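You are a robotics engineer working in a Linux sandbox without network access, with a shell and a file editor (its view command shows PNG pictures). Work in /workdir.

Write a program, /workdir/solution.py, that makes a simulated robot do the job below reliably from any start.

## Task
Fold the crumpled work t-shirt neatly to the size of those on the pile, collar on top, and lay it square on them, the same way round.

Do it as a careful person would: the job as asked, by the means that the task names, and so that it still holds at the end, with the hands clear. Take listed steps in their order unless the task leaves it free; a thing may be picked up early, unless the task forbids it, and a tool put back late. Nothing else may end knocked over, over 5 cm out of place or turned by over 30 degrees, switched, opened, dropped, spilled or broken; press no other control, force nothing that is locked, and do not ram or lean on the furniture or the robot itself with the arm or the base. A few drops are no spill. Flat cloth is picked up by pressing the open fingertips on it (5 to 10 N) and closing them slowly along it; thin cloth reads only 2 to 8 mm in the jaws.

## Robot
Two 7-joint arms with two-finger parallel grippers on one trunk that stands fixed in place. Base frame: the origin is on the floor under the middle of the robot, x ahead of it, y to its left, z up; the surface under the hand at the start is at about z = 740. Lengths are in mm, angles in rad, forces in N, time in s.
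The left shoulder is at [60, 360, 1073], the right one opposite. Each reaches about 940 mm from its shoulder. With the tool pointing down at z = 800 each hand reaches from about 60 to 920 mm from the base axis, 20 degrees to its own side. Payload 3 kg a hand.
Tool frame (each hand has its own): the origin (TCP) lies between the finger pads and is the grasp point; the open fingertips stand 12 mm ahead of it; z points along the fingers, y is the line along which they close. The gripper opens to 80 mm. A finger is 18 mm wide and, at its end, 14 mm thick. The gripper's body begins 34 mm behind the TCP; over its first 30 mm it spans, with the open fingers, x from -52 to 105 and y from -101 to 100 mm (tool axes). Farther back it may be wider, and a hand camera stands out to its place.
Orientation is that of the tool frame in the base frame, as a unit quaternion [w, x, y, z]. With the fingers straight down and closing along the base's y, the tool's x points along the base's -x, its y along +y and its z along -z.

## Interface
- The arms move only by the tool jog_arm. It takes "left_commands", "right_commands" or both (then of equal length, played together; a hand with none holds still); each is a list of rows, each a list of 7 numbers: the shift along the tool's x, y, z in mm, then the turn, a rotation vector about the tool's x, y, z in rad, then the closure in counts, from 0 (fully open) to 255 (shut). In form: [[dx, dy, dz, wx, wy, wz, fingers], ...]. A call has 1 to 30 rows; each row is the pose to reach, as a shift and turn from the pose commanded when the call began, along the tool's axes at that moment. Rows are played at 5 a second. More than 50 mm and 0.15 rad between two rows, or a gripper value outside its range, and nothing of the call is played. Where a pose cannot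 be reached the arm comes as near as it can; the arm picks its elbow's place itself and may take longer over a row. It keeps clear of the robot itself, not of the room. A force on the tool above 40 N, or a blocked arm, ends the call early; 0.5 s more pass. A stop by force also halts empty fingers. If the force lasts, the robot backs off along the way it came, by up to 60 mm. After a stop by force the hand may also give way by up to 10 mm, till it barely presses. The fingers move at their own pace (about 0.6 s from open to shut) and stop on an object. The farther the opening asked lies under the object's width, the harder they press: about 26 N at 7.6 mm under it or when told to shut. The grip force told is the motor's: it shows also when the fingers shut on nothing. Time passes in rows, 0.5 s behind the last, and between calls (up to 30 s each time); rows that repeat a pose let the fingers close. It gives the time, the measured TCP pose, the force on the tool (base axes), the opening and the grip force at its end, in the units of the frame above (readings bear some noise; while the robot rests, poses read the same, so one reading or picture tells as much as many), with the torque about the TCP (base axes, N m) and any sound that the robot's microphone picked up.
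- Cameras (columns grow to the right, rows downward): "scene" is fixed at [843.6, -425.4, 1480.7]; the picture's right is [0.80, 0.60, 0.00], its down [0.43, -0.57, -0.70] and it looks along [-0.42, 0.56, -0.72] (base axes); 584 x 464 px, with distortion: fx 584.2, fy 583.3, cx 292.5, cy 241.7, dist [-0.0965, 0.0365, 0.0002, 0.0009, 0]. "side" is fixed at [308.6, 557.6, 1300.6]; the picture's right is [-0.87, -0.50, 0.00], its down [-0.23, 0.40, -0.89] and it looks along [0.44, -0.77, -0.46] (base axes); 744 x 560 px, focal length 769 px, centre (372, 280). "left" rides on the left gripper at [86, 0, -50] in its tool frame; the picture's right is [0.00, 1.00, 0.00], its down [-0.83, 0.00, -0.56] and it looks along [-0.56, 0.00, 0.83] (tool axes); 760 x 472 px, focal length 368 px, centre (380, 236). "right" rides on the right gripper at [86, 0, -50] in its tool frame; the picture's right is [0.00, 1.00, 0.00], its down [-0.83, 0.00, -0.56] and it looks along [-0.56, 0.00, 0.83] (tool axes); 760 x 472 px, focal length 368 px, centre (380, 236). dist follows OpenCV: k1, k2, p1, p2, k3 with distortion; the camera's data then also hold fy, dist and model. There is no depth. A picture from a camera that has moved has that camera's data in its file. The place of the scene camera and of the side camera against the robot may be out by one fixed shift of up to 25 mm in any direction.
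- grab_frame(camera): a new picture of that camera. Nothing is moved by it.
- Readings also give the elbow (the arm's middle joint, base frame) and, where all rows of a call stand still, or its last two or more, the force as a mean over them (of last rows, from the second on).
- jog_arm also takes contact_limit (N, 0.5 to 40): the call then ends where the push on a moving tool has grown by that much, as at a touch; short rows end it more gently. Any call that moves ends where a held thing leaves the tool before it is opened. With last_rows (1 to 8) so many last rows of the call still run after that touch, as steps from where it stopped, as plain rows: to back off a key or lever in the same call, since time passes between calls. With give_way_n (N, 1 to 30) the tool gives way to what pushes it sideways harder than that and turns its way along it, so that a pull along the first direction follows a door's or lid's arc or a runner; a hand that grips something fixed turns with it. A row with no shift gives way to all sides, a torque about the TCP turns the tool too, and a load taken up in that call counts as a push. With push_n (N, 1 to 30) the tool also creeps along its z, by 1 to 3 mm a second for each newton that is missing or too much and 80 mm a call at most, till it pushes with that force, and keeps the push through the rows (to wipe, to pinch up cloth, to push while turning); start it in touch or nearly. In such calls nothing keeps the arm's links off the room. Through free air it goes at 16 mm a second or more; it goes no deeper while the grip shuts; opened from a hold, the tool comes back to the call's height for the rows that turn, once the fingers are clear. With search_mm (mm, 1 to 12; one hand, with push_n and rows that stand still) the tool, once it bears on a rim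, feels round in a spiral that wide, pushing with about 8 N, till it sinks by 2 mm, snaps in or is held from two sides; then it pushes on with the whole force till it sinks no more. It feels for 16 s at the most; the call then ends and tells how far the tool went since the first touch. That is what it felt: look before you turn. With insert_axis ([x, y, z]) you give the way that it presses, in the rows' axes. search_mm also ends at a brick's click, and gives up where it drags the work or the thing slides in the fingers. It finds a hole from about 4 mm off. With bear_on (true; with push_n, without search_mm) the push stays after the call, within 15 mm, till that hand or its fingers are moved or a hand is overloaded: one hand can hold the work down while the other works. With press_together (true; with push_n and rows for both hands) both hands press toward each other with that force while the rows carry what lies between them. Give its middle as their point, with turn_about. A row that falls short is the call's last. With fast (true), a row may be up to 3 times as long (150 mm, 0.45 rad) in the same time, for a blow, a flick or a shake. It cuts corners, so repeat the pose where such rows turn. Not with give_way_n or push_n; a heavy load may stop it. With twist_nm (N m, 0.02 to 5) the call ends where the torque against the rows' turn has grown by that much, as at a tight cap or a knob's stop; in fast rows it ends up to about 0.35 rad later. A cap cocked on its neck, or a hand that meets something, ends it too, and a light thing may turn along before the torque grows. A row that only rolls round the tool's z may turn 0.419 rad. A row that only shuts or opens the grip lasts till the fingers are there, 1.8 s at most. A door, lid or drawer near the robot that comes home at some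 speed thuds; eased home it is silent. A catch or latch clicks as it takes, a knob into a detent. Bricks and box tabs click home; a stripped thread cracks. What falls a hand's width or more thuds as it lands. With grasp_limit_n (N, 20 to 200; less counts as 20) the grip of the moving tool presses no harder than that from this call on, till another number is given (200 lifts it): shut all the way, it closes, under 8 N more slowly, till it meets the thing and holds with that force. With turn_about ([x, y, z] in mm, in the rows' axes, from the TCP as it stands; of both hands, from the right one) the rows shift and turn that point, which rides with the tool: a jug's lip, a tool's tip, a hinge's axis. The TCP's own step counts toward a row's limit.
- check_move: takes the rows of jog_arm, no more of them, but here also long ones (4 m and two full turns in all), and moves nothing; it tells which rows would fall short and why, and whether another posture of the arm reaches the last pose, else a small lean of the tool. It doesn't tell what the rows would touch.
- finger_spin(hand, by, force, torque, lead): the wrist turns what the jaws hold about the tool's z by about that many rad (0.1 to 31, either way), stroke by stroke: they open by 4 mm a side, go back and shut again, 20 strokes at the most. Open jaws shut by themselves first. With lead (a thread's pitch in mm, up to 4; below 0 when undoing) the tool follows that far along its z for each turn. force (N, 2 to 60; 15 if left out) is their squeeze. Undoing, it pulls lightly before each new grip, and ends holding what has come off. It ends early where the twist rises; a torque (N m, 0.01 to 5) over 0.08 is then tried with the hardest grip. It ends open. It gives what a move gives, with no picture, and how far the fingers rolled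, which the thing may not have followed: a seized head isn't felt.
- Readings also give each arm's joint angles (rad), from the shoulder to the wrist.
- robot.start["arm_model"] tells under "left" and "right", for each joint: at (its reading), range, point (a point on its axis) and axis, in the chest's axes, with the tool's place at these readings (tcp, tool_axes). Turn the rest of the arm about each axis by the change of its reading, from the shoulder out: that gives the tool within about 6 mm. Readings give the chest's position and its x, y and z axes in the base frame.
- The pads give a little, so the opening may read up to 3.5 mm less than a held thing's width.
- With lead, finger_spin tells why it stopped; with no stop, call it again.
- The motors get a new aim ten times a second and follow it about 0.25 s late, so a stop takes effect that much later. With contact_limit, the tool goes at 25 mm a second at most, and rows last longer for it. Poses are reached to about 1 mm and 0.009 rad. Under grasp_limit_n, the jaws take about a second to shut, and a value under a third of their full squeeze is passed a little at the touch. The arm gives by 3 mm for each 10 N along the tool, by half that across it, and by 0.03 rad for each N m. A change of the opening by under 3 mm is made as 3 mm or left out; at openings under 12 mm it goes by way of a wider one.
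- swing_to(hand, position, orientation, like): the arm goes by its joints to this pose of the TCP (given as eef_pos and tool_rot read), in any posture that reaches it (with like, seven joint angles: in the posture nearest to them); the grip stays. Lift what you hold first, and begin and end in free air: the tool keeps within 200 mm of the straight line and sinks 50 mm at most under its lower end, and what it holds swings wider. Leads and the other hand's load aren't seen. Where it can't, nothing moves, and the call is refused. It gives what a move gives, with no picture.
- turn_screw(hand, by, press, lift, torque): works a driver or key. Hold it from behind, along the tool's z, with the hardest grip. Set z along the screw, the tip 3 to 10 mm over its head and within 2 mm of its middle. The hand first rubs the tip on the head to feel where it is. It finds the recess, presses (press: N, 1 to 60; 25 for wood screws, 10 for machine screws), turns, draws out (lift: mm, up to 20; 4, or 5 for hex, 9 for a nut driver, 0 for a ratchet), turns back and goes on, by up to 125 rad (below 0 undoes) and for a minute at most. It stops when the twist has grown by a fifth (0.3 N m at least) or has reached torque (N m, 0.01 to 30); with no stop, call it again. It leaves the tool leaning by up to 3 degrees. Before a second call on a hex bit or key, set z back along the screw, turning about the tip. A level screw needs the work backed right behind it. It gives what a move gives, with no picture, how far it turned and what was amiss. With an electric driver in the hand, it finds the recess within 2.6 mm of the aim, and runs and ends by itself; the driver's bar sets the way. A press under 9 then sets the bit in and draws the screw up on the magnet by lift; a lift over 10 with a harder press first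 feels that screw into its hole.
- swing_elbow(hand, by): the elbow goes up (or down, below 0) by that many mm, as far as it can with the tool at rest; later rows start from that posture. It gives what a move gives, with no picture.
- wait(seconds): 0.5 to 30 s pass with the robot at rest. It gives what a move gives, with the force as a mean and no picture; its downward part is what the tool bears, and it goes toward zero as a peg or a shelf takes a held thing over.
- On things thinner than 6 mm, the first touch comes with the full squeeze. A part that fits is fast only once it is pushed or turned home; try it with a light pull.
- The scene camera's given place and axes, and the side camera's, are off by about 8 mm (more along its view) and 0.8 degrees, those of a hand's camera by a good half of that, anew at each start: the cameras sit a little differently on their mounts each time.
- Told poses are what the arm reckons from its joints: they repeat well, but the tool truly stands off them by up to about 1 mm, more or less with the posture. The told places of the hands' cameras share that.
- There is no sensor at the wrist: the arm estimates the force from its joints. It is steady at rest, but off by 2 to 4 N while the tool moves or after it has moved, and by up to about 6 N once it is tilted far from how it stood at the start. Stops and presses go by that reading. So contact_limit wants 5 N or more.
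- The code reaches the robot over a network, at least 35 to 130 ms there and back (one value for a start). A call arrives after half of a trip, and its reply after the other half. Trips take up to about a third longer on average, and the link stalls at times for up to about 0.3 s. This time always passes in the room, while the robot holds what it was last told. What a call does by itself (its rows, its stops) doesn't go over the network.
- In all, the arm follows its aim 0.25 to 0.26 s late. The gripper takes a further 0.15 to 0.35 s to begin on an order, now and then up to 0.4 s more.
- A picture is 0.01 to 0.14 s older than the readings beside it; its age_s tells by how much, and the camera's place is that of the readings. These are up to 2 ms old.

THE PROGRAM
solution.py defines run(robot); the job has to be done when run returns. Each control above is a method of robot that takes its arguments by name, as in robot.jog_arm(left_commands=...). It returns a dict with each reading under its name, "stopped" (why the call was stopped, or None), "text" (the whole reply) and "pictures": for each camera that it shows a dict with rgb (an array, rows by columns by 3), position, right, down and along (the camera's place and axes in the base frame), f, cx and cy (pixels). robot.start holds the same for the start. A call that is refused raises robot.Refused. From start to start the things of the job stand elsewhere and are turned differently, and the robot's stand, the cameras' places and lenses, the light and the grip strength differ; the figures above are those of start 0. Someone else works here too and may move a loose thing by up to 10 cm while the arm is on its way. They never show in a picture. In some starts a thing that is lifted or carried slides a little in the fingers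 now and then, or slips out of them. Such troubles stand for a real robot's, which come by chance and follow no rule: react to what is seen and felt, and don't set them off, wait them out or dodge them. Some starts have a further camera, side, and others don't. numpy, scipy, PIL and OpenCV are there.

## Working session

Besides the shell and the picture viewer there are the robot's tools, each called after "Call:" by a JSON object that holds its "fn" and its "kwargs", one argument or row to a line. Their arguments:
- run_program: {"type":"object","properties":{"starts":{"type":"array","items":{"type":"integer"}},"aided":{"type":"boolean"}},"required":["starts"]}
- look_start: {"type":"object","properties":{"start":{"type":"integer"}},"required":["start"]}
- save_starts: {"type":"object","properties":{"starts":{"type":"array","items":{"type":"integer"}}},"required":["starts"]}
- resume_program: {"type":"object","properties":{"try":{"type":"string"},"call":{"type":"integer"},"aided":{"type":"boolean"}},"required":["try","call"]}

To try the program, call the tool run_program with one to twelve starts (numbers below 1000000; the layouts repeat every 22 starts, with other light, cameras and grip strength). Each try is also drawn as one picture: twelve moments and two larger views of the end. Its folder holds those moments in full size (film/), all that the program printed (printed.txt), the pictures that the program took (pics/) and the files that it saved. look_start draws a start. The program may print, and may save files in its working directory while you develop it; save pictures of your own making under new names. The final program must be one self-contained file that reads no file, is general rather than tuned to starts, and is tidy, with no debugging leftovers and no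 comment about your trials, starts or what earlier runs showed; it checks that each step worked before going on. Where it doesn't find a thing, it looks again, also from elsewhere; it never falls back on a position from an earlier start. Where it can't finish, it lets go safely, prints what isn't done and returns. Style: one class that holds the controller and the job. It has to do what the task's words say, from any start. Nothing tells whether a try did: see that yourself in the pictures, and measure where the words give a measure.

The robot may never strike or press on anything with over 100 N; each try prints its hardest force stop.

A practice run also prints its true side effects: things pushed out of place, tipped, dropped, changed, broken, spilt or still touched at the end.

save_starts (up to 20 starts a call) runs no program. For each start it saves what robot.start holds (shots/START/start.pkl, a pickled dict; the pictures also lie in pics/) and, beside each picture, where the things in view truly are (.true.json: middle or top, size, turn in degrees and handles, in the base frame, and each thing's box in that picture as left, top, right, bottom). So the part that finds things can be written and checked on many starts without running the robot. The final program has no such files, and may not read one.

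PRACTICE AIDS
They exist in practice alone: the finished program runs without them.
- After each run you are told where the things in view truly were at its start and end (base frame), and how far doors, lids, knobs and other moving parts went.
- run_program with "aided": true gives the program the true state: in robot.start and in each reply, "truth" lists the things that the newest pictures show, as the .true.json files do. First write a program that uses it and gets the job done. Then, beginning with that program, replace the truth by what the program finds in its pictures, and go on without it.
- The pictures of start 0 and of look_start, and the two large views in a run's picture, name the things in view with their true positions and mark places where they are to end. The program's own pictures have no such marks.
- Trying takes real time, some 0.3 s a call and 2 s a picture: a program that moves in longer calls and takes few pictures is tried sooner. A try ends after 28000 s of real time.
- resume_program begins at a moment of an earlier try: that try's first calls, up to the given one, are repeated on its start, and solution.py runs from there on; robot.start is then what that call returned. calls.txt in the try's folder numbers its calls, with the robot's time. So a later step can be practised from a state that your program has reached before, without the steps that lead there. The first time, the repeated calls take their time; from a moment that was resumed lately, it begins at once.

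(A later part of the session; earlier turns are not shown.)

View /workdir/tmp/v.png

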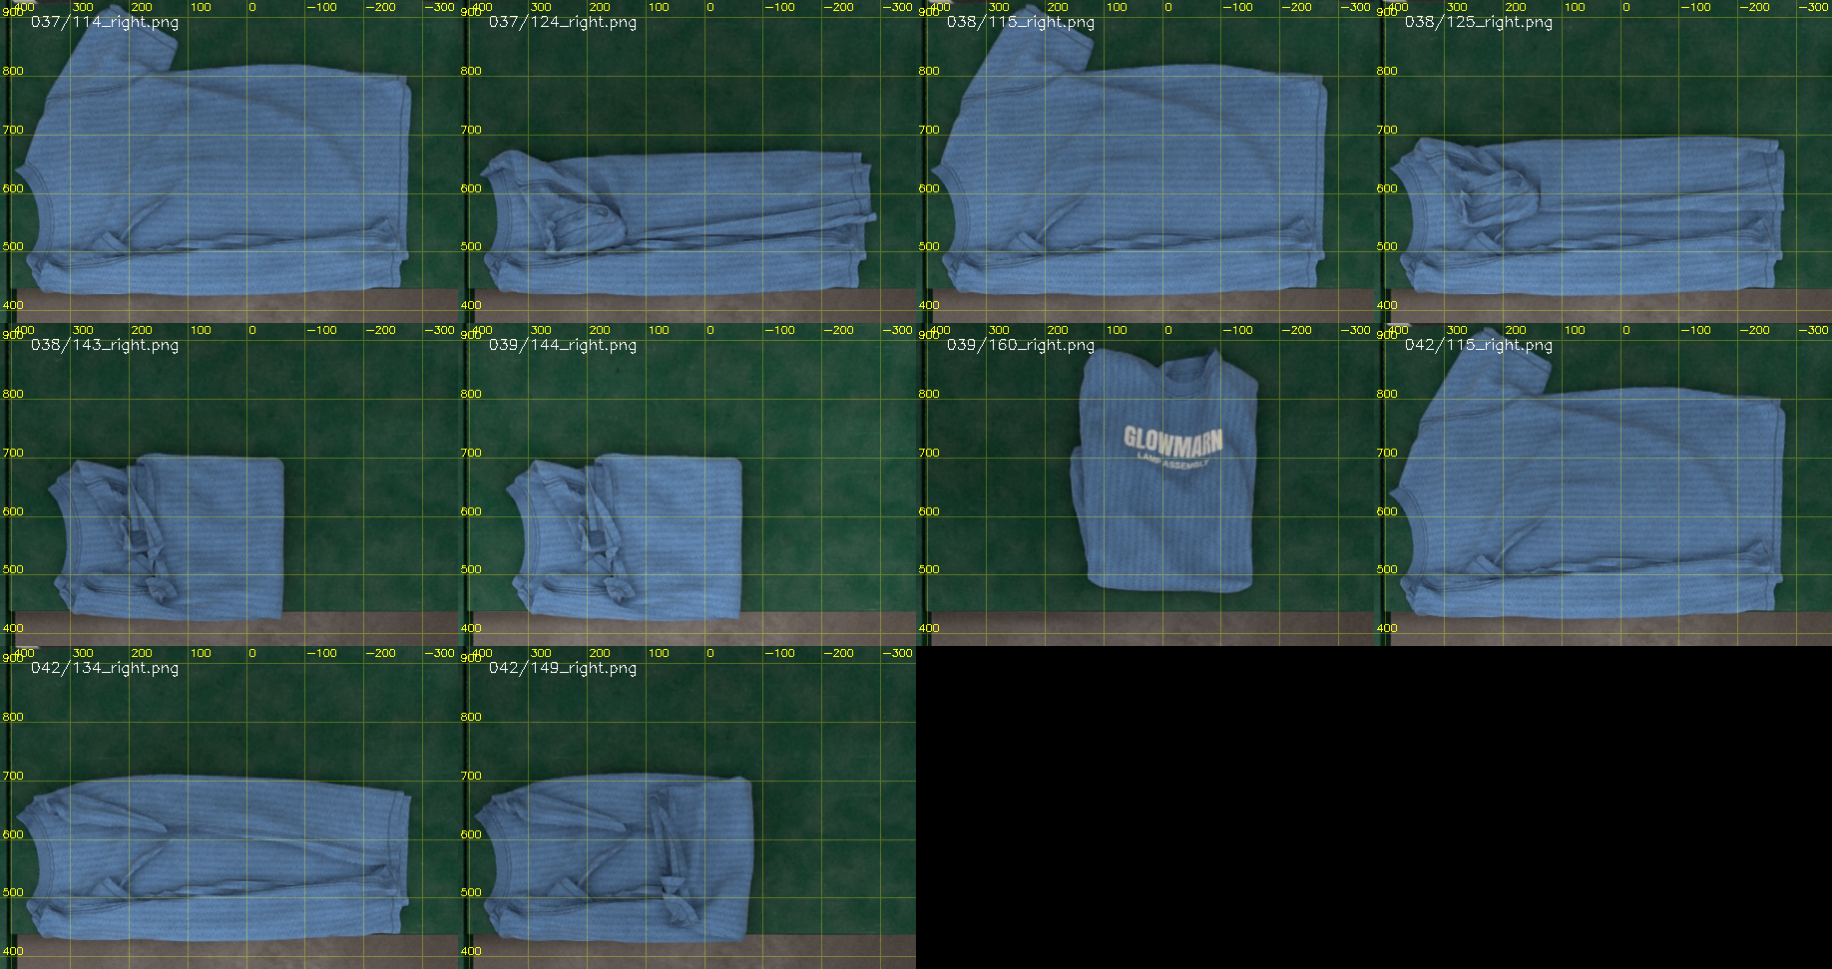

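```bash
cd /workdir && wc -l dev/main.py && sed -n 1,420p dev/main.py
```

```text
809 dev/main.py
"""Fold a crumpled t-shirt and lay it on the pile, with two arms and their hand cameras.

The shirt is untangled by hanging it from one hand after the other, laid face down across the
bench, folded at both sides and at the hem, and turned over onto the pile. Only one arm reaches
the pile, so the pile is slid between the arms for that step and slid back afterwards.

Lengths are in mm and angles in degrees, in the base frame. A hand's pose is its point, its yaw
and its lean: the angle of the fingers from straight down, as a vector that points their way.
"""
import itertools

import cv2
import numpy as np
from scipy import ndimage
from scipy.spatial.transform import Rotation

LEFT, RIGHT = 'left', 'right'
HANDS = (LEFT, RIGHT)
OTHER = {LEFT: RIGHT, RIGHT: LEFT}
SIDE = {LEFT: 1, RIGHT: -1}
OPEN, SHUT = 0, 255
UPRIGHT = (0., 0.)
DOWN = np.diag([-1., 1., -1.])

# Arm geometry.
SHOULDER = {LEFT: np.array([60., 360., 1073.]), RIGHT: np.array([60., -360., 1073.])}
TOOL_LENGTH, WRIST_OFFSET, ARM_LENGTH, FINGERTIP = 210., 88., 706., 12.

# Heights of the bench and of the top of the pile.
BENCH, PILE_TOP = 740., 779.

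# Plan view of the bench: its corner, the size of a cell and the number of cells.
MAP_CORNER, CELL, MAP_SHAPE = np.array([250., -950.]), 2., (450, 850)

# The flat shirt: its length, its neck opening, and distances from its middle line.
SHIRT_LENGTH, NECK_WIDTH, NECK_DEPTH = 660., 150., 20.
SIDE_SEAM, SLEEVE_TIP = 235., 352.

# The folded shirt.
HALF_WIDTH, FOLDED_LENGTH = 140., 363.


class ShirtFolder:
    """The controller and the job. A step that does not work raises RuntimeError."""

    def __init__(self, robot):
        self.robot = robot
        self.state = robot.start
        self.grip = {h: round(SHUT * (1 - min(self.width(h), 80) / 80)) for h in HANDS}
        self.edge = None        # x of the bench's front edge
        self.near = None        # x planned for the shirt's near fold
        self.hem = None         # y planned for the shirt's hem
        self.pile = None        # the pile as last seen: centre, yaw, half length, half width
        self.home = None        # where the pile belongs, while it is elsewhere
        self.loaded = False     # whether the shirt lies on the pile

    def note(self, *words):
        pass

    # ---------------------------------------------------------------- geometry

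    @staticmethod
    def unit(angle):
        return np.array([np.cos(np.radians(angle)), np.sin(np.radians(angle))])

    @staticmethod
    def heading(vector):
        return np.degrees(np.arctan2(vector[1], vector[0]))

    @staticmethod
    def tool(yaw, lean):
        tilt = Rotation.from_rotvec(np.radians([lean[1], -lean[0], 0]))
        return (tilt * Rotation.from_euler('z', yaw, degrees=True)).as_matrix() @ DOWN

    @staticmethod
    def fingers(lean):
        """The way the fingers point."""
        tilt = np.radians(np.linalg.norm(lean))
        return np.append(np.radians(lean) * np.sinc(tilt / np.pi), -np.cos(tilt))

    def overreach(self, hand, point, lean):
        """By how much the arm is too short for a pose."""
        axis = self.fingers(lean)
        arm = point - TOOL_LENGTH * axis - SHOULDER[hand]
        along = arm @ axis
        return np.hypot(along, np.linalg.norm(arm - along * axis) - WRIST_OFFSET) - ARM_LENGTH

    def reaches(self, hand, point, lean):
        return self.overreach(hand, point, lean) <= 0

    def reaching_lean(self, hand, point, lean):
        """The lean, bent away from the shoulder as far as the reach to a point needs."""
        if self.reaches(hand, point, lean):
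            return np.array(lean, float)
        leans = np.linspace(lean, 80 * self.unit(self.heading(point - SHOULDER[hand])), 81)
        return min(leans, key=lambda bent: max(self.overreach(hand, point, bent), 0))

    def pinch_attitude(self, hand, spot, yaws, least_tilt=5.):
        """A yaw and a lean with which both fingertips reach a spot on the bench, or None."""
        for yaw in yaws:
            camera_down = self.unit(yaw) @ (spot - SHOULDER[hand][:2]) > 0
            for tilt in np.arange(least_tilt, 21 if camera_down else 36, 2.5):
                lean = tilt * self.unit(yaw if camera_down else yaw + 180)
                if self.reaches(hand, np.append(spot, BENCH) - FINGERTIP * self.fingers(lean), lean):
                    return yaw, lean
        return None

    # ---------------------------------------------------------------- motion

    def position(self, hand):
        return np.array(self.state[hand + '_eef_pos'], float)

    def rotation(self, hand):
        w, x, y, z = self.state[hand + '_tool_rot']
        return Rotation.from_quat([x, y, z, w]).as_matrix()

    def attitude(self, hand):
        """The measured yaw, within the wrist's range, and the lean."""
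        rotation = self.rotation(hand)
        lean = np.degrees(np.arccos(np.clip(-rotation[2, 2], -1, 1))) * self.unit(self.heading(rotation[:, 2]))
        yaw = self.heading((DOWN @ self.tool(0, lean).T @ rotation @ DOWN)[:, 0])
        lowest = -180 - SIDE[hand] * 60
        return (yaw - lowest) % 360 + lowest, lean

    def width(self, hand):
        return self.state[hand + '_grip_width']

    def jog(self, **arguments):
        try:
            self.state = self.robot.jog_arm(**arguments)
        except self.robot.Refused as refusal:
            raise RuntimeError(f'a move was refused: {refusal}') from refusal
        if self.state['stopped']:
            raise RuntimeError(f"a move was stopped: {self.state['stopped']}")

    def rows(self, paths, step):
        """For each hand, the points and rotations of the rows that lead through its waypoints."""
        now = {h: np.hstack([self.position(h), *self.attitude(h)]) for h in paths}
        rows = [{h: (self.position(h), self.rotation(h)) for h in paths}]

        def add(start, goal, low, high, depth=0):
            row = {}
            for hand in paths:
                pose = start[hand] + high * (goal[hand] - start[hand])
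                row[hand] = pose[:3], self.tool(pose[3], self.reaching_lean(hand, pose[:3], pose[4:]))
            turn = max(Rotation.from_matrix(rows[-1][h][1].T @ row[h][1]).magnitude() for h in paths)
            if turn > .14 and depth < 6:
                add(start, goal, low, (low + high) / 2, depth + 1)
                add(start, goal, (low + high) / 2, high, depth + 1)
            else:
                rows.append(row)

        for waypoints in zip(*paths.values()):
            goal = {h: np.hstack([old if new is None else new
                                  for old, new in zip(np.split(now[h], [3, 4]), (*waypoint, None, None))])
                    for h, waypoint in zip(paths, waypoints)}
            count = max(np.ceil(max(np.linalg.norm((goal[h] - now[h])[:3]) / step,
                                    np.linalg.norm((goal[h] - now[h])[3:]) / 7.5, 1)) for h in paths)
            for k in np.arange(count):
                add(now, goal, k / count, (k + 1) / count)
            now = goal
        return rows[1:]

    def move(self, step=45., **paths):
        """Take the hands together through waypoints (point, yaw, lean); what is left out is kept."""
        rows = self.rows(paths, step)
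        for first in range(0, len(rows), 30):
            part, commands = rows[first:first + 30], {}
            for hand in paths:
                start, turned = self.position(hand), self.rotation(hand)
                commands[hand + '_commands'] = [
                    [*(turned.T @ (row[hand][0] - start)).tolist(),
                     *Rotation.from_matrix(turned.T @ row[hand][1]).as_rotvec().tolist(), self.grip[hand]]
                    for row in part]
            self.jog(**commands)
            for hand in paths:
                if np.linalg.norm(self.position(hand) - part[-1][hand][0]) > 25:
                    raise RuntimeError(f'the {hand} hand did not reach {part[-1][hand][0].round()}')

    def shift(self, hand, *offset):
        return self.position(hand) + offset

    def set_grips(self, hands, closures, **options):
        self.grip.update({h: int(closures[-1]) for h in hands})
        self.jog(**{h + '_commands': [[0, 0, 0, 0, 0, 0, int(c)] for c in closures] for h in hands}, **options)

    def swing(self, hand, point, yaw, lean=UPRIGHT):
        """Bring an empty hand through free air to a pose, in an easy posture."""
        point = np.array(point, float)
        lean = self.reaching_lean(hand, point, lean)
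        bearing = np.radians(self.heading(point - SHOULDER[hand]))
        x, y, z, w = Rotation.from_matrix(self.tool(yaw, lean)).as_quat().tolist()
        posture = [-SIDE[hand] * bearing, .5, 0, 2, 0, .9, -SIDE[hand] * (bearing - np.radians(yaw))]
        try:
            self.state = self.robot.swing_to(hand=hand, position=point.tolist(), orientation=[w, x, y, z],
                                             like=[float(q) for q in posture])
        except self.robot.Refused:
            self.note('swing refused', hand, point, yaw, lean)
            self.move(**{hand: [(point, yaw, lean)]})
        if self.state['stopped']:
            raise RuntimeError(f"a swing was stopped: {self.state['stopped']}")

    def park(self, hand):
        place = np.array([400., SIDE[hand] * 540., 1150.])
        if np.linalg.norm(self.position(hand) - place) > 20:
            self.swing(hand, place, -SIDE[hand] * 45)

    def press(self, hands, closures):
        """Work the fingers while their tips press on the cloth. A fingertip that rubs on the bare
        bench can stop the call, which is then taken up again."""
        for _ in range(3):
            try:
                return self.set_grips(hands, closures, push_n=7)
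            except RuntimeError:
                closures = closures[-1:] * 2
        self.set_grips(hands, closures)

    def pinch(self, targets, opening=40., height=BENCH + 2):
        """Pinch up cloth. For each hand, targets has a spot, the way further into the cloth from
        there, and the choice of attitudes. A hand that catches too little tries again further in."""
        hands, spots = list(targets), {}
        for attempt, enough in enumerate((2., 1.9, 1.2)):
            closure, paths = round(SHUT * (1 - (opening + 8 * attempt) / 80)), {}
            for hand in hands:
                spot, inward, *choice = targets[hand]
                spots[hand] = spot + 7 * attempt * np.asarray(inward) / np.linalg.norm(inward)
                attitude = self.pinch_attitude(hand, spots[hand], *choice)
                if attitude is None:
                    raise RuntimeError(f'the {hand} hand cannot reach the cloth at {spot.round()}')
                point = np.append(spots[hand], height) - FINGERTIP * self.fingers(attitude[1])
                paths[hand] = [(point + [0, 0, rise], *attitude) for rise in (120, 70, 35, 15, 6)]
                self.grip[hand] = closure
            for hand in hands if attempt == 0 else ():
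                self.swing(hand, *paths[hand][0])
            self.move(**{h: paths[h][2 if attempt else 1:] for h in hands})
            self.press(hands, [closure] * 4)
            self.press(hands, [(closure + SHUT) // 2, SHUT, SHUT])
            hands = [h for h in hands if self.width(h) < enough]
            if not hands:
                return spots
            self.note('missed', hands)
            self.grip.update({h: closure for h in hands})
            self.move(**{h: [(self.shift(h, 0, 0, rise),) for rise in (2, 3, 4, 5, 30)] for h in hands})
        raise RuntimeError(f'the {hands[0]} hand did not catch the cloth')

    def carry(self, step=45., **paths):
        self.move(step, **paths)
        for hand in paths:
            if self.width(hand) < .7:
                raise RuntimeError(f'the cloth slipped from the {hand} hand')

    def let_go(self, *hands):
        """Open a little, so as not to spread the cloth, and rise clear of it."""
        self.set_grips(hands, [145] * 3)
        self.move(**{h: [(self.shift(h, 0, 0, 90),)] for h in hands})

    def tension(self):
        self.set_grips(HANDS, [SHUT] * 3)
        return (self.state['right_ft_force'][1] - self.state['left_ft_force'][1]) / 2

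    def stretch(self, most, step):
        """Widen the slack cloth between the hands until it pulls; returns the span."""
        slack = self.tension()
        while (span := self.position(LEFT)[1] - self.position(RIGHT)[1]) < most:
            self.carry(12, left=[(self.shift(LEFT, 0, step, 0),)])
            pull = self.tension() - slack
            self.note('pull', span + step, pull)
            if pull > 2.5:
                return span + step
        return span

    @staticmethod
    def arc(start, end, rise, yaw, lean, count=6):
        """Waypoints of a low arc that folds cloth over towards the robot."""
        angles = np.pi * np.arange(1, count + 1) / count
        return [(np.append(start + t * (end - start), BENCH + 29 + rise * np.sin(angle)), yaw,
                 (1 - t) * lean + t * np.array([-20., 0.]))
                for angle, t in zip(angles, (1 - np.cos(angles)) / 2)]

    # ---------------------------------------------------------------- vision

    def picture(self, hand):
        return self.robot.grab_frame(camera=hand)['pictures'][hand]

    def look(self, hand, x, y, z=1330.):
        """A picture of the bench from above, with the other hand out of the way."""
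        self.park(OTHER[hand])
        self.swing(hand, [x, y, z], 0, (-12., 0.))
        return self.picture(hand)

    @staticmethod
    def cells():
        return MAP_CORNER + CELL * np.stack(np.indices(MAP_SHAPE), -1)

    def classify(self, picture, height):
        """Plan views at a height of where a picture shows cloth, the bench, and white print."""
        rays = np.dstack([self.cells(), np.full(MAP_SHAPE, height)]) - np.asarray(picture['position'])
        depth = np.maximum(rays @ picture['along'], 1.)
        column = picture['f'] * (rays @ picture['right']) / depth + picture['cx'] - .5
        row = picture['f'] * (rays @ picture['down']) / depth + picture['cy'] - .5
        smooth = cv2.GaussianBlur(np.asarray(picture['rgb'], np.float32), (0, 0), .8)
        rgb = cv2.remap(smooth, column.astype(np.float32), row.astype(np.float32), cv2.INTER_LINEAR)
        light = rgb.sum(2) + 1
        red, green, blue = np.moveaxis(rgb, 2, 0) / light
        bench = (green - blue > .03) & (red < .28) & (light > 25)
        if bench.sum() < 2000:
            raise RuntimeError('the bench is not in view')
        bluish = (blue - green > .1 - np.median((green - blue)[bench])) & (blue - red > .08) & (light > 60)
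        plastic = ndimage.binary_opening(bluish & (red < .15) & (blue - green > .18), iterations=2)
        cloth = bluish & ~ndimage.binary_dilation(plastic, iterations=12)
        cloth = ndimage.binary_opening(ndimage.binary_closing(cloth))
        filled = ndimage.binary_fill_holes(cloth)
        white = filled & ~cloth & (light > (np.median(light[cloth]) if cloth.any() else 0))
        return filled, bench, white

    @staticmethod
    def area(mask):
        return mask.sum() * CELL ** 2

    @staticmethod
    def parts(mask):
        """The connected parts of a plan view that could be a garment, the largest first."""
        labels, count = ndimage.label(mask)
        areas = np.bincount(labels.ravel(), minlength=count + 1)[1:] * CELL ** 2
        return [labels == k + 1 for k in np.argsort(-areas) if areas[k] > 8000]

    @staticmethod
    def outline(mask):
        contours, _ = cv2.findContours(mask.astype(np.uint8), cv2.RETR_EXTERNAL, cv2.CHAIN_APPROX_NONE)
        points = MAP_CORNER + CELL * max(contours, key=len)[:, 0, ::-1]
        return ndimage.gaussian_filter1d(points, 1.2, axis=0, mode='wrap')

    @staticmethod
    def farthest(points, direction):
        if not len(points):
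            raise RuntimeError('the shirt has not the shape that was expected')
        return points[np.argmax(points @ np.asarray(direction, float))]

    def inside(self, mask, point, radius):
        """The middle of the cloth that lies within a radius of a point on its outline."""
        cells = self.cells()[mask]
        return cells[np.linalg.norm(cells - point, axis=1) < radius].mean(0)

    def extent(self, mask, axis, at, half=12.):
        """Where a plan view begins and ends along an axis, in a band at a place on the other axis."""
        first, last = np.round((np.array([at - half, at + half]) - MAP_CORNER[1 - axis]) / CELL).astype(int)
        band = np.moveaxis(mask, axis, 0)[:, first:last + 1]
        band = band[:, band.any(0)]
        if not band.size:
            raise RuntimeError('the shirt has not the shape that was expected')
        ends = np.median(np.argmax(band, 0)), len(band) - 1 - np.median(np.argmax(band[::-1], 0))
        return MAP_CORNER[axis] + CELL * np.array(ends)

    def neck(self, mask, facing, within):
        """The two collar tips, the farther first, of a neck opening that faces about a heading."""
        points = self.outline(mask)
        hull = np.sort(cv2.convexHull(points.astype(np.float32), returnPoints=False)[:, 0])
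        best = 5.3, None
        for first, last in zip(hull, np.append(hull[1:], hull[0] + len(points))):
            pocket = points[np.arange(first, last + 1) % len(points)]
            chord = np.linalg.norm(pocket[-1] - pocket[0])
            if chord < 100:
                continue
            along = (pocket[-1] - pocket[0]) / chord
            outward = np.array([along[1], -along[0]])
            outward *= np.sign(outward @ (pocket[0] - points.mean(0)))
            share = (pocket - pocket[0]) @ along / chord
            misfit = (pocket[0] - pocket) @ outward - 4 * NECK_DEPTH * share * (1 - share)
            score = abs(chord - NECK_WIDTH) / 12 + np.sqrt(np.mean(misfit ** 2)) / 1.8
            if score < best[0] and outward @ self.unit(facing) > self.unit(within)[0]:
                best = score, sorted(pocket[[0, -1]], key=lambda tip: -tip[0])
        self.note('neck', best)
        return best[1]

    def on_shoulder(self, points, tips, distance):
        """The point of the outline at a distance from the far collar tip, away from the neck."""
        away = (tips[0] - tips[1]) / np.linalg.norm(tips[0] - tips[1])
        ring = points[np.abs(np.linalg.norm(points - tips[0], axis=1) - distance) < 2.5]
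        return self.farthest(ring[(ring - tips[0]) @ away > .5 * distance], [-away[1], away[0]])

    def rectangle(self, mask, along=0.):
        """Centre, yaw, half length and half width of a folded garment that lies about along a heading."""
        points = self.outline(mask)

        def box(yaw):
            axes = np.array([self.unit(yaw), self.unit(yaw + 90)])
            local = points @ axes.T
            low, high = local.min(0), local.max(0)
            gap = np.minimum(local - low, high - local).min(1)
            return np.minimum(gap, 25).mean(), (low + high) / 2 @ axes, yaw, *((high - low) / 2)

        return min((box(yaw) for yaw in along + np.arange(-40, 40.1, .5)), key=lambda fit: fit[0])[1:]

    def footprint(self, margin):
        centre, yaw, half_length, half_width = self.pile
        cells = self.cells() - centre
        return ((np.abs(cells @ self.unit(yaw)) < half_length + margin)
                & (np.abs(cells @ self.unit(yaw + 90)) < half_width + margin))

    def see_pile(self, picture):
        """The rectangle of the folded stack with a print on top, if the picture shows one."""
        cloth, _, white = self.classify(picture, PILE_TOP + 8 * self.loaded)
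        found = []
        for part in self.parts(cloth):
            fit = self.rectangle(part)
            if (150 < fit[2] < 225 and 115 < fit[3] < 180 and self.area(part) > 3 * fit[2] * fit[3]
                    and self.area(white & part) > 400):
                found.append(fit)
        return min(found, key=lambda fit: fit[0][1]) if found else None

    def find_pile(self):
        """Look for the pile where it was last seen, then along the bench."""
        places = [(560., -450.), (540., -150.), (600., -650.)]
        if self.pile is not None:
            places.insert(0, (np.clip(self.pile[0][0] - 110, 500, 680), min(self.pile[0][1], -50)))
        for x, y in places:
            picture = self.look(RIGHT, x, y, 1270.)
            fit = self.see_pile(picture)
            if fit is not None:
                self.pile = fit
```

```bash
cd /workdir && sed -n 420,900p dev/main.py
```

```text
                self.pile = fit
                self.note('pile', fit)
                return picture
        raise RuntimeError('the pile was not found')

    def see_shirt(self, picture, height=BENCH + 5):
        """Plan views of the shirt and of its print, or None."""
        cloth, _, white = self.classify(picture, height)
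        pile = self.footprint(25)
        parts = [part for part in self.parts(cloth) if (part & pile).sum() < .6 * part.sum()]
        parts = self.parts(parts[0] & ~pile) if parts else []
        return (parts[0], white & parts[0]) if parts else None

    def find_shirt(self, height=BENCH + 5):
        """Look down on the shirt, from elsewhere too if it does not show."""
        for hand, x, y in ((LEFT, 560., 240.), (RIGHT, 540., -100.), (LEFT, 480., 450.)):
            seen = self.see_shirt(self.look(hand, x, y), height)
            if seen is not None:
                return seen
        raise RuntimeError('the shirt was not found')

    def survey(self):
        """Find the pile and the bench's edge, and choose where the shirt is folded."""
        cloth, bench, _ = self.classify(self.find_pile(), BENCH)
        centre, yaw, half_length, half_width = self.pile
        self.edge = self.extent(ndimage.binary_opening(cloth | bench, iterations=4), 0, centre[1] + 150, 150)[0]
        self.near = float(np.clip(self.edge - 5, 440, max(480, self.edge - 38)))
        pile_side = centre[1] + half_width + half_length * abs(self.unit(yaw)[1])
        left_limit = SHOULDER[LEFT][1] - np.sqrt(860 ** 2 - (self.near + 230 - SHOULDER[LEFT][0]) ** 2)
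        self.hem = max(-200., pile_side + 70, left_limit)
        self.note('edge', self.edge, 'near', self.near, 'hem', self.hem)

    # ---------------------------------------------------------------- untangling

    def hang_and_trail(self, hand, x, end_y):
        """Let the shirt hang from a hand and trail it over the bench, its lowest point last."""
        side = SIDE[hand]
        yaw, top = -side * 90, np.array([x, end_y - side * 430, 1540])
        while not self.reaches(hand, top, self.reaching_lean(hand, top, (60, -side * 25))):
            top += [0, side * 10, -2]
        self.carry(**{hand: [(self.shift(hand, 0, 0, 200), yaw),
                             ([x, (self.position(hand)[1] + top[1]) / 2, 1300], yaw, (40, 0)),
                             (top, yaw, (60, -side * 25))]})
        self.set_grips([hand], [SHUT] * 3)
        self.carry(35, **{hand: [([x, end_y - side * 130, 1340], yaw, (45, 0)), ([x, end_y, 1250], yaw, (30, 0))]})

    def take_tail(self, hand, x, y):
        """Pinch the end of the shirt that trails on the bench towards this hand's side."""
        side = SIDE[hand]
        for further in (0, 120):
            self.swing(hand, [x - 20, y + side * further, 1020], -side * 90, (0, side * 20))
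            seen = self.see_shirt(self.picture(hand))
            if seen is not None:
                tip = self.farthest(self.outline(seen[0]), [0, side])
                if side * (tip[1] - self.position(hand)[1]) < 170:
                    spot = self.inside(seen[0], tip, 25)
                    self.note('tail', hand, tip, spot)
                    return self.pinch({hand: (spot, spot - tip, [-side * 90])}, 36.)
        raise RuntimeError('the lowest point of the shirt was not found')

    def untangle(self):
        """From the collar's end of a heap to a hem corner in the right hand and a sleeve in the left."""
        shirt, _ = self.find_shirt(BENCH + 12)
        points = self.outline(shirt)
        tips = self.neck(shirt, 0, 180)
        end = -1 if tips is not None and np.mean(tips, 0)[1] < points[:, 1].mean() - 50 else 1
        points = points[(points[:, 0] > self.edge + 15) & (np.linalg.norm(points - SHOULDER[LEFT][:2], axis=1) < 830)]
        tip = self.farthest(points, [0, end])
        spot = self.inside(shirt, tip, 50)
        self.note('heap', end, spot)
        self.pinch({LEFT: (spot, spot - tip, [-90, -180])}, 50., BENCH + 6)
        x = max(570., self.edge + 90)
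        self.hang_and_trail(LEFT, x, 400.)
        self.take_tail(RIGHT, x, 40.)
        self.carry(right=[(self.shift(RIGHT, 0, 0, 120),)])
        self.set_grips([LEFT], [OPEN] * 3)
        self.park(LEFT)
        self.hang_and_trail(RIGHT, x, self.hem - 40)
        self.take_tail(LEFT, x, self.hem + 350)

    def lay_diagonal(self):
        """Stretch the shirt between the hands and lay it out; the right hand keeps its corner."""
        self.carry(left=[(self.shift(LEFT, 0, 0, 150),), ([640, self.hem + 610, 1280], -90, (30, 0))],
                   right=[(None,), ([640, self.hem, 1280], 90, (30, 0))])
        y = {RIGHT: self.hem, LEFT: self.hem + self.stretch(730, 30)}
        near = float(np.clip(self.edge - 20, 440, 510))
        for step, *points in ((45, (900, 1270, 60)), (35, (910, 1200, 55), (near + 70, 830, 0), (near, 775, 0))):
            self.carry(step, **{h: [([x, y[h], z], None, (tilt, 0)) for x, z, tilt in points] for h in HANDS})
        self.let_go(LEFT)

    def take_side(self):
        """Take the shoulder on the side of the held hem corner, and lay the shirt out by both."""
        self.swing(LEFT, [560, self.hem + 480, 1280], 0, (-10, 0))
        seen = self.see_shirt(self.picture(LEFT))
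        tips = seen and self.neck(seen[0], 50, 40)
        if tips is None:
            raise RuntimeError('the collar does not show on the spread shirt')
        points = self.outline(seen[0])
        for distance in (100, 70, 40):
            point = self.on_shoulder(points, tips, distance)
            spot = self.inside(seen[0], point, 28)
            if self.pinch_attitude(LEFT, spot, [0]):
                break
        self.note('shoulder', distance, spot)
        self.pinch({LEFT: (spot, spot - point, [0, -180])})
        self.lift_by_side(560)
        self.lay_by_side(self.stretch(635, 20), 70 + .9 * distance, min(self.near + HALF_WIDTH, 600))

    # ---------------------------------------------------------------- folding

    def lift_by_side(self, span):
        """Hang the shirt from a shoulder in the left hand and a hem corner in the right."""
        y = {RIGHT: self.hem + 18, LEFT: self.hem + 18 + span}
        self.carry(**{h: [(self.shift(h, -10, 0, 100),), ([620, y[h], 1150], None, (20, 0)),
                          ([640, y[h], 1370 + 15 * (h == RIGHT)], None, (30, 0))] for h in HANDS})

    def lay_by_side(self, span, shoulder, middle):
        """Draw the hanging shirt flat towards the robot, its middle line to an x, and fold the held
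        side back onto it. The left hand holds it as far from its middle line as shoulder says."""
        y = {RIGHT: self.hem + 18, LEFT: self.hem + 18 + span}
        turn = {LEFT: middle - shoulder + 24, RIGHT: middle - SIDE_SEAM + 28}
        self.carry(35, **{h: [([x, y[h], z + 15 * (h == RIGHT)], None, (tilt, 0))
                              for x, z, tilt in ((880, 1370, 65), (940, 1290, 70))] for h in HANDS})
        self.carry(35, **{h: [([min(940, middle + 300), y[h], 1190], None, (50, 0)),
                              ([turn[h] + 150, y[h], 860], None, UPRIGHT),
                              ([turn[h], y[h], BENCH + 35],)] for h in HANDS})
        back = {h: max(2 * (self.near + 4 - turn[h]), 40) for h in HANDS}
        self.carry(20, **{h: [([turn[h] + share * back[h], y[h], BENCH + 33 + rise * back[h]], None, (tilt, 0))
                              for share, rise, tilt in ((.1, .23, 0), (.47, .36, 0), (.85, .19, -15), (1, 0, -15))]
                          for h in HANDS})
        self.let_go(*HANDS)

    def landmarks(self, shirt):
        """The middle of the neck, and the shoulder, sleeve tip and hem corner on the far side."""
        tips = self.neck(shirt, 90, 30)
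        if tips is None:
            raise RuntimeError('the collar does not show on the flat shirt')
        points = self.outline(shirt)
        across = (tips[0] - tips[1]) / np.linalg.norm(tips[0] - tips[1])
        down = np.array([across[1], -across[0]])
        neck = tips[0] - NECK_WIDTH / 2 * across
        shoulder = self.on_shoulder(points, tips, 138)
        hem = self.farthest(points, across + 1.2 * down)
        sleeve = self.farthest(points[(points - neck) @ down < 330], across - .25 * down)
        self.note('marks', neck, self.heading(across), shoulder, sleeve, hem, 'area', self.area(shirt))
        if not (540 < np.linalg.norm(hem - shoulder) < 680 and (hem - neck) @ across > 40):
            raise RuntimeError('the shirt does not lie flat')
        return neck, shoulder, sleeve, hem

    def lies_ready(self, shirt, neck, shoulder, sleeve, hem):
        """Whether the shirt lies smooth and straight, with its near side folded to the right width."""
        near, far = np.transpose([self.extent(shirt, 0, neck[1] - v) for v in (100, 220, 340, 460, 580)]) - neck[0]
        self.note('flat', near, far, sleeve - neck, hem - neck)
        return (115 < -near[:3].min() < 162 and np.ptp(near[:3]) < 22 and near[3:].min() > near[:3].min() - 12
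                and np.abs(far[2:] - SIDE_SEAM).max() < 40 and abs(neck[1] - hem[1] - SHIRT_LENGTH) < 40)

    def take_far_side(self, shoulder, hem):
        return self.pinch({LEFT: (shoulder + [-6, -13], [-.4, -1], [0, -180]),
                           RIGHT: (hem + [-14, 16], [-.4, 1], [0, 180])})

    def turn_face_down(self):
        """Turn the shirt over by its far side until it lies ready, with the print underneath."""
        for turns in range(6):
            shirt, white = self.find_shirt()
            marks = self.landmarks(shirt)
            face_up = self.area(white) > 600
            self.note('white', self.area(white))
            if turns and not face_up and self.lies_ready(shirt, *marks):
                return shirt, *marks
            spots = self.take_far_side(marks[1], marks[3])
            span = np.linalg.norm(spots[LEFT] - spots[RIGHT]) + 25
            self.lift_by_side(span)
            self.lay_by_side(span, 195, min(self.near + HALF_WIDTH, np.inf if face_up else 600))
        raise RuntimeError('the shirt does not come to lie smooth and face down')

    def fold_sleeve(self, shoulder, sleeve):
        """Lay the far sleeve in over the back, so that the side fold will close over it."""
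        if sleeve[0] - shoulder[0] < 60:
            return
        tip, root = sleeve + [-24, -4], shoulder + [0, -14]
        for share in np.arange(0, .61, .05):
            spot = tip + share * (root - tip)
            if self.pinch_attitude(LEFT, spot, [0, -180]):
                break
        spot = self.pinch({LEFT: (spot, [-1, -.3], [0, -180])})[LEFT]
        end = np.array([shoulder[0] - .4 * (spot[0] - shoulder[0]), spot[1] - 38])
        self.carry(30, left=self.arc(spot, end, .3 * (spot[0] - end[0]), *self.attitude(LEFT)))
        self.let_go(LEFT)

    def fold_far_side(self, neck):
        """Fold the far side in, so that the strip has its width and the neck is in its middle."""
        shirt, _ = self.find_shirt()
        near = self.extent(shirt, 0, neck[1] - 220, 100)[0]
        far = neck[0] + HALF_WIDTH + .5 * (HALF_WIDTH - (neck[0] - near))
        hem = self.farthest(self.outline(shirt), [1, -1.2])
        top = np.array([self.extent(shirt, 0, neck[1] - 85)[1] - 16, neck[1] - 85])
        spots = self.pinch({LEFT: (top, [-1, -.5], [0, -180]), RIGHT: (hem + [-14, 20], [-.4, 1], [0, 180])})
        paths = {}
        for hand, middle in ((LEFT, far + 16), (RIGHT, far + 20)):
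            start = spots[hand] + [0, SIDE[hand] * 14]
            end = np.array([min(2 * middle - start[0], start[0] - 45), start[1]])
            paths[hand] = [(np.append(start, BENCH + 30),),
                           *self.arc(start, end, .35 * (start[0] - end[0]), *self.attitude(hand))]
        self.note('far fold', near, far, spots, [path[-1][0] for path in paths.values()])
        self.carry(25, **paths)
        self.let_go(*HANDS)

    def fold_hem(self):
        """Bring the hem up to the shoulders."""
        shirt, _ = self.find_shirt(BENCH + 10)
        bottom, top = np.percentile(self.outline(shirt)[:, 1], [0, 100])
        self.note('strip', bottom, top, [self.extent(shirt, 0, top - v) for v in (60, 120, 220, 340, 460, 580)])
        if abs(top - bottom - SHIRT_LENGTH) > 70:
            raise RuntimeError('the shirt did not fold into a strip')
        near, far = self.extent(shirt, 0, bottom + 55)
        x = {LEFT: far - 20, RIGHT: max(near + 20, self.edge + 14)}
        spots = {h: np.array([x[h], self.extent(shirt, 1, x[h])[0] + 17]) for h in HANDS}
        spots = self.pinch({LEFT: (spots[LEFT], [-.3, 1], [-180, -200, -213]),
                            RIGHT: (spots[RIGHT], [.3, 1], [15], 20)}, 50., BENCH + 5)
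        fold = top - FOLDED_LENGTH + 10
        flap = {h: fold - spots[h][1] for h in HANDS}
        for height in np.arange(50, 260, 5):
            run = {h: np.sqrt(flap[h] ** 2 - (height - 50) ** 2) for h in HANDS}
            point = np.array([spots[RIGHT][0], fold + run[RIGHT], BENCH + height])
            lean = self.reaching_lean(RIGHT, point, (10, 10))
            if self.reaches(RIGHT, point, lean) and np.linalg.norm(lean) < 25 + .55 * (height - 50):
                break
        self.note('hem fold', spots, fold, run, height, lean)
        paths = {}
        for hand, yaw, lean in ((LEFT, -180, UPRIGHT), (RIGHT, 40, (10, 10))):
            (x, start), end = spots[hand], fold + run[hand]
            paths[hand] = [([x, start + 10, BENCH + 60],), ([x, start + 90, BENCH + 110],),
                           ([x, fold, BENCH + max(115, height)], None, lean),
                           ([x, end - 70, BENCH + max(100, height)], yaw), ([x, end, BENCH + height],)]
        self.carry(30, **paths)
        self.let_go(*HANDS)

    def measure_package(self):
        shirt, _ = self.find_shirt(BENCH + 15)
        fit = self.rectangle(shirt, 90)
        self.note('package', fit, 'fill', self.area(shirt) / (4 * fit[2] * fit[3]))
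        return fit

    # ---------------------------------------------------------------- the pile

    def strokes(self, wanted):
        """Ways to push the pile about along a vector: hand, yaw, lean, start, direction and a cost."""
        centre, yaw, half_length, half_width = self.pile
        for turn, depth in ((90, half_width), (-90, half_width), (0, half_length), (180, half_length)):
            normal, across = self.unit(yaw + turn), self.unit(yaw + turn + 90)
            if wanted @ normal < 10:
                continue
            for slant in np.clip(wanted @ across / (wanted @ normal), -.45, .45) * np.array([1, .7, .4, 0]):
                direction = (normal + slant * across) / np.hypot(1, slant)
                for aside, outward, hand in itertools.product((0, 12, -12, 25, -25), (0, 14), HANDS):
                    start = centre - (depth + 9) * normal + (aside - depth * slant) * across
                    lean = 15 * self.loaded * normal + outward * self.unit(self.heading(start - SHOULDER[hand][:2]))
                    yield (hand, yaw - SIDE[hand] * 90 * (turn % 180 != 0), lean, start, direction,
                           abs(aside) / 8 + outward / 4 + 3 * (hand == LEFT))

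    def push_once(self, goal):
        """Make the stroke that brings the pile nearest to a goal. False if none would help."""
        wanted, best = goal - self.pile[0], (8., None)
        for hand, yaw, lean, start, direction, cost in self.strokes(wanted):
            lengths = np.arange(-30, min(wanted @ direction, 330) + 1, 5)
            fine = [self.reaches(hand, np.append(start + s * direction, BENCH + 29), lean) for s in lengths]
            if len(fine) > 7 and all(fine[:8]):
                length = lengths[np.argmin(fine + [False]) - 1]
                gain = np.linalg.norm(wanted) - np.linalg.norm(wanted - length * direction) - cost
                if gain > best[0]:
                    best = gain, (hand, yaw, lean, start, direction, length)
        if best[1] is None:
            return False
        self.note('push', best)
        hand, yaw, lean, start, direction, length = best[1]

        def at(along, height):
            return np.append(start + along * direction, BENCH + height) - FINGERTIP * self.fingers(lean), yaw, lean

        self.park(OTHER[hand])
        self.swing(hand, *at(-28, 150))
        self.move(**{hand: [at(-28, 60), at(-28, 17)]})
        self.move(12, **{hand: [at(length, 17)]})
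        self.pile = (self.pile[0] + length * direction, *self.pile[1:])
        self.move(**{hand: [at(length - 28, 17), at(length - 28, 150)]})
        return True

    def slide_pile(self, goal, tolerance):
        """Push the pile by its sides, with the open fingertips, to a goal; returns how far off it is."""
        for _ in range(7):
            if np.linalg.norm(goal - self.pile[0]) < tolerance or not self.push_once(goal):
                break
            self.find_pile()
        return np.linalg.norm(goal - self.pile[0])

    def fetch_pile(self, package):
        """Slide the pile to where both hands reach it, clear of the folded shirt."""
        self.find_pile()
        centre, yaw, half_length, half_width = self.pile
        if self.home is None:
            self.home = centre
        y = package[0][1] - package[2] - half_width - half_length * abs(self.unit(yaw)[1]) - 65
        corner = (half_length + 10) * self.unit(yaw) + (half_width - 25) * self.unit(yaw + 90) - SHOULDER[LEFT][:2]
        goal = np.array([min(centre[0], np.sqrt(905 ** 2 - (corner[1] + y) ** 2) - corner[0]), y])
        self.slide_pile(goal, 20)
        if np.linalg.norm(self.pile[0] + corner) > 935 or self.pile[0][1] > y + 25:
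            raise RuntimeError('the pile did not slide within reach of both hands')

    def lay_on_pile(self, package):
        """Lift the folded shirt by its bottom fold, turn it and draw it onto the pile, print up."""
        centre, turned, half_length, half_width = package
        up, across = self.unit(turned), self.unit(turned - 90)
        inset = 8 + np.clip(FOLDED_LENGTH - 10 - 2 * half_length, 0, 25)
        middle = centre - (half_length - inset) * up
        offset = {LEFT: half_width - 22, RIGHT: max(22 - half_width, self.edge + 14 - middle[0])}
        self.pinch({LEFT: (middle + offset[LEFT] * across, up, [turned - 269]),
                    RIGHT: (middle + offset[RIGHT] * across, up, [turned - 75])}, 56., BENCH + 8)

        def both(*points):
            return {hand: [(np.append(spot + offset[hand] * self.unit(angle), z), yaw + share * angle, lean)
                           for spot, z, angle, *leans in points for lean in [leans[hand == RIGHT]]]
                    for hand, yaw, share in ((LEFT, -179, 1), (RIGHT, 15, .83))}

        goal, yaw = self.pile[:2]
        forward, angle, high = self.unit(yaw), turned - 90, PILE_TOP + FOLDED_LENGTH + 50
        self.carry(30, **both((middle + 8 * up, BENCH + 60, angle, UPRIGHT, (14, 5)),
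                              (middle + 50 * up, BENCH + 160, angle, UPRIGHT, (10, 17)),
                              (middle + 130 * up, BENCH + 310, angle + 10, UPRIGHT, (9, 23)),
                              (middle + 150 * up, high, angle + 25, UPRIGHT, (10, 17))))
        far, near = goal + (FOLDED_LENGTH / 2 + 10) * forward, goal - (FOLDED_LENGTH / 2 - 9) * forward
        self.carry(35, **both((np.array([600, 150]), high, 60, UPRIGHT, (5, 9)),
                              (np.array([650, goal[1]]), high, 90 + yaw, (10, -5), (10, 0)),
                              (far, high, 90 + yaw, (35, -10), (35, 0))))
        self.set_grips(HANDS, [SHUT] * 5)
        self.carry(25, **both((far, PILE_TOP + FOLDED_LENGTH - 10, 90 + yaw, (35, -10), (35, 0)),
                              (near + 40 * forward, PILE_TOP + 60, 90 + yaw, UPRIGHT, UPRIGHT),
                              (near, PILE_TOP + 35, 90 + yaw, UPRIGHT, UPRIGHT)))
        self.loaded = True
        self.let_go(*HANDS)

    # ---------------------------------------------------------------- the job

    def put_down(self):
        """After a mishap: lower whatever is still held onto the bench, and free the hands."""
        holding = [h for h in HANDS if self.grip[h] == SHUT and self.width(h) > .7 and self.position(h)[2] > 830]
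        x, middle = self.edge + 170, self.hem + 330
        spots = {h: [x, middle + SIDE[h] * 170 * (len(holding) - 1)] for h in holding}
        empty = [h for h in HANDS if h not in holding]
        for step in (lambda: empty and self.let_go(*empty),
                     lambda: len(holding) == 1 and self.park(empty[0]),
                     lambda: holding and self.move(**{h: [([*spots[h], self.position(h)[2]],),
                                                          ([*spots[h], 860], None, UPRIGHT)] for h in holding}),
                     lambda: holding and self.let_go(*holding)):
            try:
                step()
            except RuntimeError:
                continue

    def spread(self):
        self.untangle()
        self.lay_diagonal()
        self.take_side()

    def fold(self):
        shirt, neck, shoulder, sleeve, hem = self.turn_face_down()
        self.fold_sleeve(shoulder, sleeve)
        self.fold_far_side(neck)
        self.fold_hem()

    def stack(self):
        self.fetch_pile(self.measure_package())
        self.lay_on_pile(self.measure_package())
        self.find_pile()
        self.slide_pile(self.home, 15)

    def run(self):
        self.survey()
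        for _ in range(4):
            try:
                self.spread()
                self.fold()
                break
            except RuntimeError as trouble:
                self.note('TROUBLE', trouble)
                self.put_down()
        self.stack()


def run(robot):
    ShirtFolder(robot).run()
```

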